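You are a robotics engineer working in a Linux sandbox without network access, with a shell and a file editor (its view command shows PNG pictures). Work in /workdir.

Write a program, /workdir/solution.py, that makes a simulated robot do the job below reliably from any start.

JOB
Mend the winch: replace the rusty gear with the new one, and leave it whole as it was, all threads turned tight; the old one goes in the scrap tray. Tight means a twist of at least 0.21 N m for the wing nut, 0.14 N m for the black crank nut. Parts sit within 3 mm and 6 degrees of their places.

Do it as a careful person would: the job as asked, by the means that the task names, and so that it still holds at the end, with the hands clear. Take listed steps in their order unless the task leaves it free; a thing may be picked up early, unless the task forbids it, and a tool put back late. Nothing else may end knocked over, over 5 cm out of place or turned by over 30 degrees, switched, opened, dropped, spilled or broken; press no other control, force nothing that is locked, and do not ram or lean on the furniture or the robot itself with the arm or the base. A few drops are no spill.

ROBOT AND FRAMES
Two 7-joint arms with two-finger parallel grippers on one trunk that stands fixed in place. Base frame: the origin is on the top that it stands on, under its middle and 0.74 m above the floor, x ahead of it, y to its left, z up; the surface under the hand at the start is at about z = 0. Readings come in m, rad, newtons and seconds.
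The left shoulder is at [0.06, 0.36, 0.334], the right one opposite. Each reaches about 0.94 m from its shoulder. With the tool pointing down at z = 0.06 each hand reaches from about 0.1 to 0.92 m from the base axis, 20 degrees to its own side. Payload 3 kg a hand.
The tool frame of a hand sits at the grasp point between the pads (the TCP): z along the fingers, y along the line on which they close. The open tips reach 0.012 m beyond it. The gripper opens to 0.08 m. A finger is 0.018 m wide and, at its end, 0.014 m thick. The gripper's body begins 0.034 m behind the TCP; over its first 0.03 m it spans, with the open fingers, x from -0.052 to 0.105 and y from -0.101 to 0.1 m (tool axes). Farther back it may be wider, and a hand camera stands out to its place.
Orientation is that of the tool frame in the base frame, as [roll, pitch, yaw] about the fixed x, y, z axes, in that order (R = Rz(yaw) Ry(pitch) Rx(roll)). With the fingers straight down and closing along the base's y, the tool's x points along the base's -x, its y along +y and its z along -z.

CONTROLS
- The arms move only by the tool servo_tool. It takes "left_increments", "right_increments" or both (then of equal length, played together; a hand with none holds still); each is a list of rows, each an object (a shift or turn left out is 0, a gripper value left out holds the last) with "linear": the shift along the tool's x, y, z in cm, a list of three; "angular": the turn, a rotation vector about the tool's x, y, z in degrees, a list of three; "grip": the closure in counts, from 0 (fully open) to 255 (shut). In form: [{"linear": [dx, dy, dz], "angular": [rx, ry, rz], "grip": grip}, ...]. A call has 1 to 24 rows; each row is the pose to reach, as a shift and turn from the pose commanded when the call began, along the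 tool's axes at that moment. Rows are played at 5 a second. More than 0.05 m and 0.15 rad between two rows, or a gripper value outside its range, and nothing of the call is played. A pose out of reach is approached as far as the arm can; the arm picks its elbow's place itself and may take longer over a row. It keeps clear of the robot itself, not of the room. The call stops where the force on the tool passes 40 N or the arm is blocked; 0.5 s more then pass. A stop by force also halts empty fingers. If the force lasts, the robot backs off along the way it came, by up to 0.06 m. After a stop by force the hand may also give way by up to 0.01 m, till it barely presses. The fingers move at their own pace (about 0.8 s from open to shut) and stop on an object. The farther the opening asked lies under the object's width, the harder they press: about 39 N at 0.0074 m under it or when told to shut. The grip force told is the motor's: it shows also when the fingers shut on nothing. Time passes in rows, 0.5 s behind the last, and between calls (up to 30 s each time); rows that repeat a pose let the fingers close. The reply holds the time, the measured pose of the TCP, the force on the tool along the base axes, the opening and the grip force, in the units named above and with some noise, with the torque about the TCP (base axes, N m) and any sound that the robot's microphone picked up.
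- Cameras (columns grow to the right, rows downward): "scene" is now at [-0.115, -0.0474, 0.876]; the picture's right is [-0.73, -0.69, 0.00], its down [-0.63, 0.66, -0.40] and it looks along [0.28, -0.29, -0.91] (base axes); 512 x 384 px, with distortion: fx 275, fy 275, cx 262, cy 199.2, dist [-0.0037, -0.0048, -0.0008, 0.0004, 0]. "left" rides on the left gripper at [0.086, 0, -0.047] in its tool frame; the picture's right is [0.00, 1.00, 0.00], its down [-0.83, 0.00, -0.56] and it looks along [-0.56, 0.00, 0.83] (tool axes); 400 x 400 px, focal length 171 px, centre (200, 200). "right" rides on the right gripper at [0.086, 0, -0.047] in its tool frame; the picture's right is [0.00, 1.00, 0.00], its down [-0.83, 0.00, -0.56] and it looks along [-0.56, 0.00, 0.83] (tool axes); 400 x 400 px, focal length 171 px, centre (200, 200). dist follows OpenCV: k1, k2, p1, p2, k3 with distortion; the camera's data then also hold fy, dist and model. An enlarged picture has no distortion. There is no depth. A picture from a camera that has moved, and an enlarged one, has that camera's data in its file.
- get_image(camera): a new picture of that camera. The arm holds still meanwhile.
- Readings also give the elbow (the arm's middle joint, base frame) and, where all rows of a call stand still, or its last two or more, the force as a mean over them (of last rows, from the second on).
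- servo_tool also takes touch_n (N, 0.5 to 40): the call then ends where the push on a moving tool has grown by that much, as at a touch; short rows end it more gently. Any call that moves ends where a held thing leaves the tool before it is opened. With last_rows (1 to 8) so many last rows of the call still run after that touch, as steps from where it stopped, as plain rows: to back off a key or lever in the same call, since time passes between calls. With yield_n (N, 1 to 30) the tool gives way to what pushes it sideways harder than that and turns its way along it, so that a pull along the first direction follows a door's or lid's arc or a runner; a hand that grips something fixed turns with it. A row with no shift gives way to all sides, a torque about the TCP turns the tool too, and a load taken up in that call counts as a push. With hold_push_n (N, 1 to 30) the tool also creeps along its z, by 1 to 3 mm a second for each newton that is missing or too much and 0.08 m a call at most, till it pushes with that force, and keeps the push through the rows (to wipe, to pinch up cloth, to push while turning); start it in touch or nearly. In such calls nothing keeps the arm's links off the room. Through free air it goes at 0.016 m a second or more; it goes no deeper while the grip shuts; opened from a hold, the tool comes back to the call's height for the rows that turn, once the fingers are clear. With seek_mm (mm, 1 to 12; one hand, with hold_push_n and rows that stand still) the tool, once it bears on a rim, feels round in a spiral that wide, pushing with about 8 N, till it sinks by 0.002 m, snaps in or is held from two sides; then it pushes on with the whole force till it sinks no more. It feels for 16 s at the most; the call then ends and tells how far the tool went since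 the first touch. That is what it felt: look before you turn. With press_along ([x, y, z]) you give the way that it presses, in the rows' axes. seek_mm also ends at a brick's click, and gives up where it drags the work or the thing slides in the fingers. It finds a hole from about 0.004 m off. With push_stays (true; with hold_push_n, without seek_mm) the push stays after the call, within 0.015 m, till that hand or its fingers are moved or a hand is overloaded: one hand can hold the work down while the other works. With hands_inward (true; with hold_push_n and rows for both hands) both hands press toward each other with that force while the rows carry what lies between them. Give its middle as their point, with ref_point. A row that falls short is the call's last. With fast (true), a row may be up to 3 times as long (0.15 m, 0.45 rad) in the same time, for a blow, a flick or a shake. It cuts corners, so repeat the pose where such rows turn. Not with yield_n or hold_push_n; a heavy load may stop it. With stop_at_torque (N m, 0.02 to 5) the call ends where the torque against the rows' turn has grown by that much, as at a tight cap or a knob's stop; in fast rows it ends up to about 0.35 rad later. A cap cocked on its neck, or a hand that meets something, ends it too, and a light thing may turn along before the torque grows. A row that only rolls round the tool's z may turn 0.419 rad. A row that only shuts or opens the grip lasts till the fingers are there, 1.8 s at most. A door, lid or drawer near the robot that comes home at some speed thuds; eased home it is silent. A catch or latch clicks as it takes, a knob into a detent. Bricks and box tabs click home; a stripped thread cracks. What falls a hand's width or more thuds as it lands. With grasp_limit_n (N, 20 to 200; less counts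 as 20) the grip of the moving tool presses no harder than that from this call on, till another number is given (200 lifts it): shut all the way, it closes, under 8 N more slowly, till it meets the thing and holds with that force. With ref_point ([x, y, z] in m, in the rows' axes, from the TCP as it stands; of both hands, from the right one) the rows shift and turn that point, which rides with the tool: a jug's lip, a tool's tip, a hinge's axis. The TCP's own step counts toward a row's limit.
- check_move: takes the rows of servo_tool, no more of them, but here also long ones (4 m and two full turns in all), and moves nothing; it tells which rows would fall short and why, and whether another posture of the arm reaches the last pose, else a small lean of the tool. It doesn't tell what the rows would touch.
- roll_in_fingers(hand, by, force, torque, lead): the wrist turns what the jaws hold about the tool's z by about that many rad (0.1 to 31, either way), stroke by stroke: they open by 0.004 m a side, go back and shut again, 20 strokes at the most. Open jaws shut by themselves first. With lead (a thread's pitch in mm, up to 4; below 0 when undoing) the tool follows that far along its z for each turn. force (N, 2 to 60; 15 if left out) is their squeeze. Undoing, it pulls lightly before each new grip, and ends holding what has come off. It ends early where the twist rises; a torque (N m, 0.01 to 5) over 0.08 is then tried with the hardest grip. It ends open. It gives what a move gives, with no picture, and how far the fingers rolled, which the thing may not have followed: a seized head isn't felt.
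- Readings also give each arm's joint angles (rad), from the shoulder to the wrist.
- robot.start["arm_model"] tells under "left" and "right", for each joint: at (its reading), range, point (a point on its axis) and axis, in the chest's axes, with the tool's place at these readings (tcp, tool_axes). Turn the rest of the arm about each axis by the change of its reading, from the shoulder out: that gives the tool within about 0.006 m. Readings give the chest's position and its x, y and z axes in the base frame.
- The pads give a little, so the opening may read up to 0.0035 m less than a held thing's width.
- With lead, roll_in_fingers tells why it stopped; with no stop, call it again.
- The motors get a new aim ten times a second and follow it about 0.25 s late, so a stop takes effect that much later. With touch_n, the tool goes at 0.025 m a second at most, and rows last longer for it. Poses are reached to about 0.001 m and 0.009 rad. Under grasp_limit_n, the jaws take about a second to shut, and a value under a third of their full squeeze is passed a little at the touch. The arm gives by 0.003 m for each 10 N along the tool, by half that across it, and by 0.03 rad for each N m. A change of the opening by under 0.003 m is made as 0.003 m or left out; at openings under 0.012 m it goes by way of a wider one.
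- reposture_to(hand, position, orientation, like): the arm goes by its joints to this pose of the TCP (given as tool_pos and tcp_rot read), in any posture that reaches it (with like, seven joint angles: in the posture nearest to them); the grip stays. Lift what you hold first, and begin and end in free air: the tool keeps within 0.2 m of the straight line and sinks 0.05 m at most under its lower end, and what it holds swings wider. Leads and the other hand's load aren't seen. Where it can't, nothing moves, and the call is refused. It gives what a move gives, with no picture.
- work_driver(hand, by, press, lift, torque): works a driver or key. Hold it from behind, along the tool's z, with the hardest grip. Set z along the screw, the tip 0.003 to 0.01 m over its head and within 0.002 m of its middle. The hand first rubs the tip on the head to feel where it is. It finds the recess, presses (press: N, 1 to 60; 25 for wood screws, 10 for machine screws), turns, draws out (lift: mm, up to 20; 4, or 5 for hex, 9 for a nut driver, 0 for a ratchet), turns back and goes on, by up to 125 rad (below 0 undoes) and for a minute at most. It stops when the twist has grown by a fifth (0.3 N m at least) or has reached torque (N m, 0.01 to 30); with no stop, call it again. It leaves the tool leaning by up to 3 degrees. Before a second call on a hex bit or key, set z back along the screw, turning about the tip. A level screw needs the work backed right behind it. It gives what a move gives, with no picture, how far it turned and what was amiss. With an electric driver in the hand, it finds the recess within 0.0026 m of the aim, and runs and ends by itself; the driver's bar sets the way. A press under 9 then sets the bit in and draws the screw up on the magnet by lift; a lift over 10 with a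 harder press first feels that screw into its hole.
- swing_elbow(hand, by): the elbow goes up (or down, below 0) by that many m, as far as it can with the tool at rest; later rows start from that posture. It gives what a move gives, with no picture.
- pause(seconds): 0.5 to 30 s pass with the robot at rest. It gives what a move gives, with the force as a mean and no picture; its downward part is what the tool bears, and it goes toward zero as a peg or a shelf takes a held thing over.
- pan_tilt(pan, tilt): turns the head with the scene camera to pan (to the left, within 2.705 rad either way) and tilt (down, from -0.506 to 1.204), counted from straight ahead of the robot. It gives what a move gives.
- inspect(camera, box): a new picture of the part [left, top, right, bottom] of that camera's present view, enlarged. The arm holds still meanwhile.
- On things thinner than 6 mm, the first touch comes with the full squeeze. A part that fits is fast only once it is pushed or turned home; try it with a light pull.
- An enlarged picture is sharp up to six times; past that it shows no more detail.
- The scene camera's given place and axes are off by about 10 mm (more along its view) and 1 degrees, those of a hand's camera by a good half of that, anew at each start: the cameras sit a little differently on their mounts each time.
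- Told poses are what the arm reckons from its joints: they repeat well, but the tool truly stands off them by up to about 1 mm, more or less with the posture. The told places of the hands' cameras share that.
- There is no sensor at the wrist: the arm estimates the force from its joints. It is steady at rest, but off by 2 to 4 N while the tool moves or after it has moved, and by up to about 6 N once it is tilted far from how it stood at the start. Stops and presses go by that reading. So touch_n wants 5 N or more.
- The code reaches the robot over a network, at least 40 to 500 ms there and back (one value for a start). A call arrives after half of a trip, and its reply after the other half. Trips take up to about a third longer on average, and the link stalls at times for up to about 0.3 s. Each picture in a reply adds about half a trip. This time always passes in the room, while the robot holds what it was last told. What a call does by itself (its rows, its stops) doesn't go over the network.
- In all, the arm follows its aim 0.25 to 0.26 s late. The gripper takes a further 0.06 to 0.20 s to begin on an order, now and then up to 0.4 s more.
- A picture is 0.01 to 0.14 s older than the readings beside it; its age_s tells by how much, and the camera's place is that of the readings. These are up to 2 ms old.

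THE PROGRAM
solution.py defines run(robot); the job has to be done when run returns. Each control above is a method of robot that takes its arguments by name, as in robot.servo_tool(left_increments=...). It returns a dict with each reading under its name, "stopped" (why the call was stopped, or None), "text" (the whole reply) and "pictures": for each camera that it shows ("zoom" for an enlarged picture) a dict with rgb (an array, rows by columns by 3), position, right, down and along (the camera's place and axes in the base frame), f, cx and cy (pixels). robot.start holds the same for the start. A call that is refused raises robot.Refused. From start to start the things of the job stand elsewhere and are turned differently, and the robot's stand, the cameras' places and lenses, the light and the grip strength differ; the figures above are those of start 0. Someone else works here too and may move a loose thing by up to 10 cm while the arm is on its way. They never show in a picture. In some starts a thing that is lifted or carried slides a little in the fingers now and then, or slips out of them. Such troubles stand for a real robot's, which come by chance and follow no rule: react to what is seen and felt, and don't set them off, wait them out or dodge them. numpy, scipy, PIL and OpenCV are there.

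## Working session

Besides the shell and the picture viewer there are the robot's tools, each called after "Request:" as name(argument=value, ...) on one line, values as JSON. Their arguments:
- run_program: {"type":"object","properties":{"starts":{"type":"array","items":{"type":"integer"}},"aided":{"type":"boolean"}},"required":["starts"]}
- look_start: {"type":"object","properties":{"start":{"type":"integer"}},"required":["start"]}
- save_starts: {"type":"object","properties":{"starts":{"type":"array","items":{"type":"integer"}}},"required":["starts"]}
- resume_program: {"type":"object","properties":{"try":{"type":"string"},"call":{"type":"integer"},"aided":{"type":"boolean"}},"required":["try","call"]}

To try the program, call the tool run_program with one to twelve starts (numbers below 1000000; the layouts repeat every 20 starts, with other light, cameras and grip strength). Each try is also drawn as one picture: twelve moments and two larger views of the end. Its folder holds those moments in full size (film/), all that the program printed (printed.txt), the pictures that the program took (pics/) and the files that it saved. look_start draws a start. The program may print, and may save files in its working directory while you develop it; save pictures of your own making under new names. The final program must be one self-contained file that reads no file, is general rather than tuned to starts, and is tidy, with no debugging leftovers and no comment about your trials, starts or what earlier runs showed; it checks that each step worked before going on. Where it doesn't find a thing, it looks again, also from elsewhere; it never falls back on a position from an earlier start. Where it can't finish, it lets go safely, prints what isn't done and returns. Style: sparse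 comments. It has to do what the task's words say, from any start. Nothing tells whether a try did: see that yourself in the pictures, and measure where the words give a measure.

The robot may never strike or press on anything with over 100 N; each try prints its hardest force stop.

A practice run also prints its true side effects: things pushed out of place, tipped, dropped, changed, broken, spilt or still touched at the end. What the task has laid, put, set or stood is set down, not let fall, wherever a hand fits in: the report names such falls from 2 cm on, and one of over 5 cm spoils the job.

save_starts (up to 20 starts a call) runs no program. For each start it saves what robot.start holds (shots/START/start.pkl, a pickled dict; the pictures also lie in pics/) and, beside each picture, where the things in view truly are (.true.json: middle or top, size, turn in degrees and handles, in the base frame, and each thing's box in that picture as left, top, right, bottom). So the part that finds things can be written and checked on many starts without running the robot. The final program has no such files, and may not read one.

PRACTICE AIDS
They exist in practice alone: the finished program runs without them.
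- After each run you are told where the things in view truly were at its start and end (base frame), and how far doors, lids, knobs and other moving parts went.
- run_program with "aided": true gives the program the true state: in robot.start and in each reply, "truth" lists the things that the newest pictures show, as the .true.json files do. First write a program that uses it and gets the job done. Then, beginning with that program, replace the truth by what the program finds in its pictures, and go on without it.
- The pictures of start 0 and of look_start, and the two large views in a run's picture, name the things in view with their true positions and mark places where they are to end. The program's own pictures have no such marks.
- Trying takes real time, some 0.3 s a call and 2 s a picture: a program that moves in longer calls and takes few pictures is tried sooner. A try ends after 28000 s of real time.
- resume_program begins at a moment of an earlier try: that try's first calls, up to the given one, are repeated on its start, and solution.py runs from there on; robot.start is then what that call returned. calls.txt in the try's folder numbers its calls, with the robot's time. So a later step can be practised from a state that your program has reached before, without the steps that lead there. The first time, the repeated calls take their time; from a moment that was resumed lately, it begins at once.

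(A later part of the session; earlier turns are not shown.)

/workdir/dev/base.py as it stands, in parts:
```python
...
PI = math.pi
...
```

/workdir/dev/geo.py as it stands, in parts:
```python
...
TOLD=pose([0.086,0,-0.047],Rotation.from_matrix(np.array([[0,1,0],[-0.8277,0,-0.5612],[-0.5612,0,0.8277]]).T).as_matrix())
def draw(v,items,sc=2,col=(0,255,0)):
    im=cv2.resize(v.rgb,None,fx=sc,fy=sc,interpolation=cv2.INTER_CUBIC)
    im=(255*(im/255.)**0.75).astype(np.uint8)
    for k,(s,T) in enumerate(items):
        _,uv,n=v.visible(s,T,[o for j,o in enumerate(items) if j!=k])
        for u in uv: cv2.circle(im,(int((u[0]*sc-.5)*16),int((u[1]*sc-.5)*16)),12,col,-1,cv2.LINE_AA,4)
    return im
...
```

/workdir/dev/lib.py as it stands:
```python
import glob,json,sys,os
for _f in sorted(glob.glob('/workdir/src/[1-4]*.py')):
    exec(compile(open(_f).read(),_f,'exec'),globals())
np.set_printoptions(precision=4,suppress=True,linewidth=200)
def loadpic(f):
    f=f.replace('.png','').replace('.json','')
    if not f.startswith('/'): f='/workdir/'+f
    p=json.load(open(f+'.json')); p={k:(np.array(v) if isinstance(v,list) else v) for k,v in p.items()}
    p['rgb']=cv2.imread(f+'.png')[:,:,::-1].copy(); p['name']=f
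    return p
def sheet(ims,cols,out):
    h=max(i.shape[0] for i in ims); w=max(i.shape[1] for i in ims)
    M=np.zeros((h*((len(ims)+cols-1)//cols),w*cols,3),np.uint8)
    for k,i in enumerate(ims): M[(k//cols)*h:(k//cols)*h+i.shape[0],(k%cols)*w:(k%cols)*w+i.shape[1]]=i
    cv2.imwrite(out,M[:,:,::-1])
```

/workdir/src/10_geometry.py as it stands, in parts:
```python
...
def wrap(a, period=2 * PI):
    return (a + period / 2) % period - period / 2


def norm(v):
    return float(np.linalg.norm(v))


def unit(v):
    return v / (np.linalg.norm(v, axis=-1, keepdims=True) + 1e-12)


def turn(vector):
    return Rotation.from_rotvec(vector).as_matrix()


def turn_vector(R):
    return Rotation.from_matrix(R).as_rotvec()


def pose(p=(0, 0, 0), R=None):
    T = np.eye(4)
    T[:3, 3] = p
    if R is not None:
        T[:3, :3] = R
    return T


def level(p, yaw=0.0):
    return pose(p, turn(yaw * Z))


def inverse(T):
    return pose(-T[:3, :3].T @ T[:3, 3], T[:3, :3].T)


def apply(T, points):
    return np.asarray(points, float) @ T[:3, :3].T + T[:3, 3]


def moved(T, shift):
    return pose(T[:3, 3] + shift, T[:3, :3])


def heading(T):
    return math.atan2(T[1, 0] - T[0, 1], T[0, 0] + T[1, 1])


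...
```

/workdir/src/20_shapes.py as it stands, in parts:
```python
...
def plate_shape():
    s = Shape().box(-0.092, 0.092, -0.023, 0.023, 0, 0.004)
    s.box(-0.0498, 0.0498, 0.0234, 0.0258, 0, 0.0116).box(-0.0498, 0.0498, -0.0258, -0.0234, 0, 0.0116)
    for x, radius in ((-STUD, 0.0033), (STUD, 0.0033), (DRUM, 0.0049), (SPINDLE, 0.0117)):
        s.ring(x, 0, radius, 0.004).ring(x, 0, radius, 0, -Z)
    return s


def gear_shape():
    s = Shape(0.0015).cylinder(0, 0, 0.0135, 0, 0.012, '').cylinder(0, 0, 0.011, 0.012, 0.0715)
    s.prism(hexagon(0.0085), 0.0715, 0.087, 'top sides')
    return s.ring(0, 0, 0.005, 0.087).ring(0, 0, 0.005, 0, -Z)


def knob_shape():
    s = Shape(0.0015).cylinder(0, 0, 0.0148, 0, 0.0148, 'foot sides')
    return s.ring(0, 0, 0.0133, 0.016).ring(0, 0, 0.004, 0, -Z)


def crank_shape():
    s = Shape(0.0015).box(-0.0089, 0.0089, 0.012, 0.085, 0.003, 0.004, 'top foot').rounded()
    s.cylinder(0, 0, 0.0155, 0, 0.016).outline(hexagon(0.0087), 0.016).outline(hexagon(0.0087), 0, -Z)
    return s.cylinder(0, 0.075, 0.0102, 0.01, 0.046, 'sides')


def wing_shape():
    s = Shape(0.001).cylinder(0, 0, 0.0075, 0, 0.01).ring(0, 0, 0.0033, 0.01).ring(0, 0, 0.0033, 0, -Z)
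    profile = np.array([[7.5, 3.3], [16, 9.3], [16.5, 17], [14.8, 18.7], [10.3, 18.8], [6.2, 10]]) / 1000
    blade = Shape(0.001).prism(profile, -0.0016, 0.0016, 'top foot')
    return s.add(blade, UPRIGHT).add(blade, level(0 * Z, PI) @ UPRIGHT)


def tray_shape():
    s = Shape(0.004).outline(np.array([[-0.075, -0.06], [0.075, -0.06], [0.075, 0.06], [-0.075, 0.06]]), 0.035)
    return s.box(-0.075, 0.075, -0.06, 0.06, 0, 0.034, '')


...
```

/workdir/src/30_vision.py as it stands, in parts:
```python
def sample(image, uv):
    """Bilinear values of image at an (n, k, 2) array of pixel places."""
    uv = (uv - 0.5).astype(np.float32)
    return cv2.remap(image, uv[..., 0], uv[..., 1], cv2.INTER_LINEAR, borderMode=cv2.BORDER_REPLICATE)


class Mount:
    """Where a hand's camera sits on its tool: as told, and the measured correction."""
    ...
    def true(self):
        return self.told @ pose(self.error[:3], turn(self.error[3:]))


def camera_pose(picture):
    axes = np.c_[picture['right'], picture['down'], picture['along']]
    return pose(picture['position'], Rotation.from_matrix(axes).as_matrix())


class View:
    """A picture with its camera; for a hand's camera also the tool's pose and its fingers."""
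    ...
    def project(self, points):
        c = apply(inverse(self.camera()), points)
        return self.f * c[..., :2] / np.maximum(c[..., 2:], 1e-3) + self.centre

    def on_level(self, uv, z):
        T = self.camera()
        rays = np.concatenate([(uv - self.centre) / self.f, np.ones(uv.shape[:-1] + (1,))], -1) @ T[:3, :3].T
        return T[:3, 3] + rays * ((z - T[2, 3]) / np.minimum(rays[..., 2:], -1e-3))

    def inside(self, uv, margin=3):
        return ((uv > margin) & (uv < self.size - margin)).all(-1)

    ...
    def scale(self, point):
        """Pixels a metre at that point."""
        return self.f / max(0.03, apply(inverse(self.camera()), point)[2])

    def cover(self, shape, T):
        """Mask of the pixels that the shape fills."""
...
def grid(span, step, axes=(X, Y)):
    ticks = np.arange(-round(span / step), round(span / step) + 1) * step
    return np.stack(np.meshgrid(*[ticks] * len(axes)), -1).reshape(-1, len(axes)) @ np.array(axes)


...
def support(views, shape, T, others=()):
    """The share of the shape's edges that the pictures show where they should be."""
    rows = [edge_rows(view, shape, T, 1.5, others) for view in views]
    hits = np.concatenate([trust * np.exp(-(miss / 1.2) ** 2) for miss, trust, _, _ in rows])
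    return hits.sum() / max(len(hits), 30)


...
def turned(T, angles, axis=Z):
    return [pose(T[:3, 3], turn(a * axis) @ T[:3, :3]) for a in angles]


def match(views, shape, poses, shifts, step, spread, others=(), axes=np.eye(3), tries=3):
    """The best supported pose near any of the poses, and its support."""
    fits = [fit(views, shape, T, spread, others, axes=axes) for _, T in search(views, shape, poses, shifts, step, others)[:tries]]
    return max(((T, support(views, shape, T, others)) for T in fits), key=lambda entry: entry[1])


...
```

```bash
cd /workdir; cat > src/35_colour.py <<'EOF'


def colours(view):
    """Masks of the colours that matter, judged against the bench's wood."""
    logs = np.log(view.image + 8)
    red, blue, light = logs[..., 0] - logs[..., 1], logs[..., 2] - logs[..., 1], logs.mean(2)
    woody = (abs(red - 0.2) < 0.12) & (abs(blue + 0.37) < 0.16)
    usual = [np.median(c[woody]) for c in (red, blue, light)] if woody.mean() > 0.03 else (0.2, -0.37, 4.6)
    red, blue, light = red - usual[0], blue - usual[1], light - usual[2]
    pale = (abs(red + 0.17) < 0.12) & (blue > 0.17) & (blue < 0.56)
    return {'wood': (abs(red) < 0.08) & (abs(blue - 0.01) < 0.15),
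            'blue': (red < -0.26) & (blue > 0.56),
            'gold': blue < -0.33,
            'red': (red > 0.38) & (blue > -0.15),
            'rust': (red > 0.12) & (blue > -0.05) & (light < -0.2),
            'black': (red < 0.05) & (blue > 0.1) & (blue < 0.6) & (light < -0.45),
            'steel': pale & (light > -0.45)}


def blobs(view, colour, z, least, most):
    """Patches of a colour with an area (m2) in that range: their middles at height z, and areas."""
    mask = cv2.morphologyEx(colours(view)[colour].astype(np.uint8), cv2.MORPH_CLOSE, np.ones((5, 5), np.uint8))
    _, _, stats, middles = cv2.connectedComponentsWithStats(mask)
    found = []
    for pixels, uv in zip(stats[1:, cv2.CC_STAT_AREA], middles[1:]):
        point = view.on_level(uv + 0.5, z)
        area = pixels / view.scale(point) ** 2
        if pixels > 5 and least < area < most and -0.05 < point[0] < 0.62 and abs(point[1]) < 0.8:
            found.append((point, area))
    return found


def colour_share(view, colour, shape, T):
    mask = view.cover(shape, T)
    return colours(view)[colour][mask].sum() / max(mask.sum(), 1)


class Bench:
    """Where bare wood has been seen, from above."""
    CELL = 0.005

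    def __init__(self):
        x, y = np.meshgrid(np.arange(-0.15, 0.8, self.CELL), np.arange(-0.95, 0.95, self.CELL), indexing='ij')
        self.cells = np.stack([x, y, 0 * x], -1)
        self.bare = np.zeros(x.shape, bool)

    def shows(self, view, *names):
        uv, masks = view.project(self.cells), colours(view)
        mask = np.any([masks[name] for name in names], 0).astype(np.float32)
        return (sample(mask, uv.clip(-10, 2000)) > 0.5) & view.inside(uv)

    def learn(self, view):
        self.bare |= self.shows(view, 'wood')

    def distance(self, point):
        return np.linalg.norm(self.cells[..., :2] - point[:2], axis=2)

    def room(self):
        """Each cell's distance from the nearest thing or unseen place."""
        bare = cv2.morphologyEx(self.bare.astype(np.uint8), cv2.MORPH_CLOSE, np.ones((2, 2), np.uint8))
        return cv2.distanceTransform(bare, cv2.DIST_L2, 5) * self.CELL
EOF
cat > src/40_arm.py <<'EOF'


FLIP = pose(R=np.diag([-1.0, 1.0, -1.0]))
SAFE = 0.30  # the fingers pass over everything on the bench
WRIST = 2.0  # how far the wrist is turned from its middle, rad


class Setback(Exception):
    """A step went wrong in a way that a new look and try may mend."""


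class Dropped(Setback):
    """The held part left the fingers."""


class Stuck(Exception):
    """The job can't go on."""


def hand(p, yaw):
    return level(p, yaw) @ FLIP


def hand_yaw(T):
    return heading(T @ FLIP)


class Arm:
    def __init__(self, robot, side):
        self.robot, self.side = robot, side
        self.sign = 1 if side == 'right' else -1
        self.shoulder = np.array(robot.start['arm_model'][side]['point'][0]) * [1, 1, 0]
        self.read(robot.start)
        self.goal = self.at
        picture = robot.start['pictures'][side]
        self.mount = Mount(inverse(self.at) @ camera_pose(picture))
        self.lens = picture['f'], picture['cx']
        self.held = None  # the part in the fingers
        self.parked = self.sighted = False

    def read(self, reply):
        get = lambda name: np.array(reply['%s_%s' % (self.side, name)], float)
        self.at = pose(get('tool_pos'), Rotation.from_euler('xyz', get('tcp_rot')).as_matrix())
        self.force, self.twist = get('ft_force'), get('wrist_torque')[2]
        self.width, self.joints = float(get('width')), get('joint angles')
        return reply

    def radius(self, p):
        return np.linalg.norm((p - self.shoulder)[..., :2], axis=-1)

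    def strain(self, p):
        """How far a place lies outside the ring that the hand reaches with ease."""
        return np.maximum(0.30 - self.radius(p), self.radius(p) - 0.77)

    def bearing(self, p):
        return math.atan2(p[1] - self.shoulder[1], p[0] - self.shoulder[0])

    def around(self, radius, bearing, z):
        return self.shoulder + [radius * math.cos(bearing), radius * math.sin(bearing), z]

    def middle(self, p):
        """The yaw at which the wrist is in the middle of its range."""
        return self.bearing(p) + self.sign * PI / 4

    def wrist(self, T):
        return wrap(hand_yaw(T) - self.middle(T[:3, 3]))

    def rows(self, poses, widths=None):
        rows, last = [], np.zeros(3)
        for k, T in enumerate(poses):
            step = inverse(self.goal) @ T
            vector = turn_vector(step[:3, :3])
            if norm(last) > 2 and vector @ last < 0:
                vector = vector - 2 * PI * unit(vector)
            last = vector
            rows.append({'linear': (step[:3, 3] * 100).tolist(), 'angular': np.degrees(vector).tolist()})
            if widths and widths.get(k) is not None:
                rows[-1]['grip'] = int(round(np.clip(255 * (1 - widths[k] / 0.08), 0, 255)))
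        return {self.side + '_increments': rows}

    def play(self, poses, widths=None, **options):
        """One call of up to 24 poses; widths maps a row to the opening asked there. Tells why it stopped."""
        start, self.parked = self.goal, False
        stopped = self.read(self.robot.servo_tool(**self.rows(poses, widths), **options))['stopped']
        self.goal = self.at if stopped else poses[-1]
        if stopped and "row's line" in stopped:
            way = unit(poses[-1][:3, 3] - start[:3, 3])
            self.goal = moved(poses[-1], way * (way @ (self.at[:3, 3] - poses[-1][:3, 3])))
        if self.held and self.width < self.held.least_width:
            part, self.held = self.held, None
            part.pose, part.lost = self.at @ part.in_hand, True
            raise Dropped('the %s slipped out of the fingers' % part.name)
        return stopped

    def path(self, target, step, swing=0.14):
        """Poses on a straight way that keeps off the shoulder and never winds the wrist past its stops."""
        ends = self.goal, target
        a, b = (T[:3, 3] for T in ends)
        wrists = [self.wrist(T) for T in ends]
        leans = [turn_vector(hand(0 * Z, hand_yaw(T))[:3, :3].T @ T[:3, :3]) for T in ends]
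        nearest = min(self.radius(a), self.radius(b), 0.32)

        def between(t):
            p = a + t * (b - a)
            p = self.around(max(self.radius(p), nearest), self.bearing(p), p[2])
            return hand(p, self.middle(p) + wrists[0] + t * (wrists[1] - wrists[0])) @ pose(R=turn(leans[0] + t * (leans[1] - leans[0])))

        ticks = np.linspace(0, 1, 21)
        moves = [inverse(between(s)) @ between(t) for s, t in zip(ticks, ticks[1:])]
        cost = np.cumsum([0] + [max(norm(m[:3, 3]) / step, norm(turn_vector(m[:3, :3])) / swing, 1e-6) for m in moves])
        count = math.ceil(cost[-1])
        return [between(t) for t in np.interp(np.arange(1, count + 1) / count * cost[-1], cost, ticks)]

    def slide(self, target, step=0.035, swing=0.14, width=None, **options):
        poses = self.path(target, step, swing)
        for k in range(0, len(poses), 24):
            stopped = self.play(poses[k:k + 24], {0: width}, **options)
            if stopped:
                return stopped
        return None

    def miss(self, target):
        off = inverse(target) @ self.at
        return max(norm(off[:3, 3]), 0.08 * norm(turn_vector(off[:3, :3])))

    def move(self, target, within=0.003, **options):
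        """A move through free air that has to arrive."""
        if self.slide(target, **options):
            raise Setback('the %s arm met something on its way' % self.side)
        for _ in range(3):
            if self.miss(target) > within:
                self.goal = self.at
                self.slide(target)
        if self.miss(target) > max(within, 0.002):
            self.goal = self.at
            raise Setback('the %s arm fell short' % self.side)

    def rise(self, z, **options):
        if self.goal[2, 3] < z - 0.001:
            self.move(moved(self.goal, (z - self.goal[2, 3]) * Z), 0.01, **options)

    def travel(self, target, z, within=0.003, width=None):
        """Up to the height z, across, and down to the target."""
        self.rise(z)
        over = moved(target, max(0, min(z, self.goal[2, 3]) - target[2, 3]) * Z)
        if self.radius(over[:3, 3]) > 0 and norm((over - self.goal)[:2, 3]) < 0.002 and norm(turn_vector(over[:3, :3].T @ self.goal[:3, :3])) < 0.05:
            over = target
        if over is not target:
            self.move(over, 0.01, width=width)
        self.move(target, within, width=width)

    def feel(self, target, force=6):
        """Goes slowly until the push grows by force; tells how far from the target it ended."""
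        way = unit(target[:3, 3] - self.goal[:3, 3])
        self.slide(target, 0.005, touch_n=force)
        return way @ (target[:3, 3] - self.at[:3, 3])

    def jaws(self, width):
        self.play([self.goal], {0: width})

    def let_go(self, width):
        part, self.held = self.held, None
        if part:
            part.pose = self.at @ part.in_hand
        self.jaws(width)

    def rest(self):
        self.read(self.robot.pause(seconds=0.5))

    def look(self, points=None, margin=0.01):
        """A picture from the hand, enlarged round the points."""
        if points is None:
            return View(self.robot.get_image(camera=self.side)['pictures'][self.side], self.mount, self.width)
        f, half = self.lens
        c = apply(inverse(self.at @ self.mount.true()), points)
        depth = np.maximum(c[:, 2:], 0.03)
        uv, pad = f * c[:, :2] / depth + half, f * margin / depth
        low, high = (uv - pad).min(0).clip(0, 2 * half), (uv + pad).max(0).clip(0, 2 * half)
        size = int(np.clip((high - low).max(), half / 3, 2 * half))
        corner = ((low + high - size) / 2).clip(0, 2 * half - size).astype(int)
        reply = self.robot.inspect(camera=self.side, box=corner.tolist() + (corner + size).tolist())
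        return View(reply['pictures']['zoom'], self.mount, self.width)
EOF
cat > /tmp/t1.py <<'EOF'
import sys,time; sys.path.insert(0,'/workdir/dev')
from geo import *
m=Mount(TOLD); m.error=np.array([4.5109,-1.3752,-11.1931,7.5541,7.4907,-9.3444])/1000
L=lambda r,n,w=None: View(loadpic(f'runs/{r}_start5/pics/{n}_zoom'),m,w)
ims=[]
def inhand(v,S,grip,spin=(0,)):
    T0=v.tool@inverse(grip); A=v.tool[:3,:3]; t=time.time()
    poses=[v.tool@pose(R=turn(a*Y)@turn(b*Z))@inverse(grip) for a in np.arange(-0.3,0.31,0.05) for b in spin]
    T,q=match([v],S,poses,grid(0.005,0.0005,(A[:,0],A[:,2])),0.0007,[.003,.0004,.003,.01,.1,.05 if len(spin)>1 else .01],axes=A)
    G=inverse(T)@v.tool
    print('   grip',(G[:3,3]*1000).round(2),'exp',grip[:3,3]*1000,'rot',np.degrees(turn_vector((inverse(grip)@G)[:3,:3])).round(2),'q %.2f  q0 %.2f'%(q,support([v],S,T0)),'%.1fs'%(time.time()-t))
    ims.append(draw(v,[(S,T)],1))
print('knob'); 
for r,n in (('012','038'),('005','018'),('005','007')): inhand(L(r,n,0.0285),knob_shape(),hand([0,0,0.0135],0))
print('wing')
for r,n in (('012','088'),('012','123'),('014','235'),('014','238'),('014','285')): inhand(L(r,n,0.0024),wing_shape(),hand([0,0,0.0235],0))
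print('crank'); inhand(L('010','117',0.028),crank_shape(),hand([0,0,0.015],PI/2),(-.1,0,.1))
print('plate'); inhand(L('012','143',0.0517),plate_shape(),hand([-0.028,0,0.015],PI))
print('gear')
for r,n in (('013','180'),('013','196'),('013','199')): inhand(L(r,n,0.0168),gear_shape(),hand([0,0,0.085],PI/2))
def table(v,S,p,yaws,span=0.015,step=0.0015):
    t=time.time(); T,q=match([v],S,turned(level(p),yaws),grid(span,step),step,[.005,.005,.0005,.003,.003,.2])
    print('   ',(T[:3,3]*1000).round(2),np.degrees(heading(T)).round(1),'q %.2f'%q,'%.1fs'%(time.time()-t)); ims.append(draw(v,[(S,T)],1))
print('table')
table(L('012','096',0.02),wing_shape(),[.205,.135,0],np.arange(0,PI,.1))
table(L('012','130',0.02),wing_shape(),[.205,.095,0],np.arange(0,PI,.1))
table(L('012','164',0.07),wing_shape(),[.205,.135,0],np.arange(0,PI,.1))
table(L('012','096',0.02),wing_shape(),[.225,.165,0],np.arange(0,PI,.1))
table(L('010','109',0.045),knob_shape(),[.205,.195,0],[0])
table(L('013','192',0.035),gear_shape(),[.35,.05,0],np.arange(0,PI/3,.1))
table(L('013','189',0.04),tray_shape(),[.28,-.17,0],np.arange(0,PI,.08),0.03,0.004)
sheet(ims,5,'/tmp/m1.png')
EOF
time python3 /tmp/t1.py
```

```text
knob
   grip [-0.33  0.04 14.79] exp [ 0.   0.  13.5] rot [-0.02 -0.    0.  ] q 0.81  q0 0.36 0.1s
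   grip [ 0.08  0.   14.65] exp [ 0.   0.  13.5] rot [-0.18 -1.37  0.  ] q 0.79  q0 0.31 0.1s
   grip [ 0.51  0.04 14.26] exp [ 0.   0.  13.5] rot [ 0.03 -0.54 -0.  ] q 0.77  q0 0.33 0.1s
wing
   grip [-1.58  0.08 25.07] exp [ 0.   0.  23.5] rot [ 0.1  -1.76  0.01] q 0.80  q0 0.57 0.1s
   grip [-0.84  0.02 24.75] exp [ 0.   0.  23.5] rot [-0.   -1.45 -0.21] q 0.82  q0 0.59 0.1s
   grip [-0.24 -0.02 23.57] exp [ 0.   0.  23.5] rot [-0.06 -0.13  0.08] q 0.77  q0 0.76 0.1s
   grip [-0.63  0.   24.27] exp [ 0.   0.  23.5] rot [ 0.05 -1.03  0.08] q 0.79  q0 0.62 0.1s
   grip [-0.05  0.03 23.4 ] exp [ 0.   0.  23.5] rot [ 0.06 -0.28  0.25] q 0.75  q0 0.76 0.1s
crank
   grip [-0.04 -1.5  16.35] exp [ 0.  0. 15.] rot [ 0.11 -3.38  0.39] q 0.89  q0 0.58 0.2s
plate
   grip [-29.66   0.01  16.2 ] exp [-28.   0.  15.] rot [ 0.06 -0.65 -0.29] q 0.78  q0 0.44 0.1s
gear
   grip [ 0.03  0.01 84.85] exp [ 0.  0. 85.] rot [ 0.07 -0.22  0.12] q 0.78  q0 0.74 0.1s
   grip [-0.05  0.41 85.38] exp [ 0.  0. 85.] rot [-0.14 -0.02  0.04] q 0.82  q0 0.57 0.1s
   grip [-0.07  0.46 85.33] exp [ 0.  0. 85.] rot [-0.05 -0.08  0.05] q 0.79  q0 0.57 0.1s
table
    [199.38 141.76   0.21] 118.8 q 0.82 0.2s
    [199.31  89.29   0.14] 118.4 q 0.84 0.2s
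    [199.68 141.41  -0.  ] 118.9 q 0.82 0.1s
    [210.14 149.68   0.01] 51.3 q 0.12 0.1s
    [201.17 190.48   0.1 ] -0.0 q 0.71 0.0s
    [358.17  58.09   0.08] 29.0 q 0.77 0.1s
    [ 292.59 -174.37   -0.08] 96.4 q 0.41 0.1s
real	0m2.876s
user	0m2.728s
sys	0m0.242s
```

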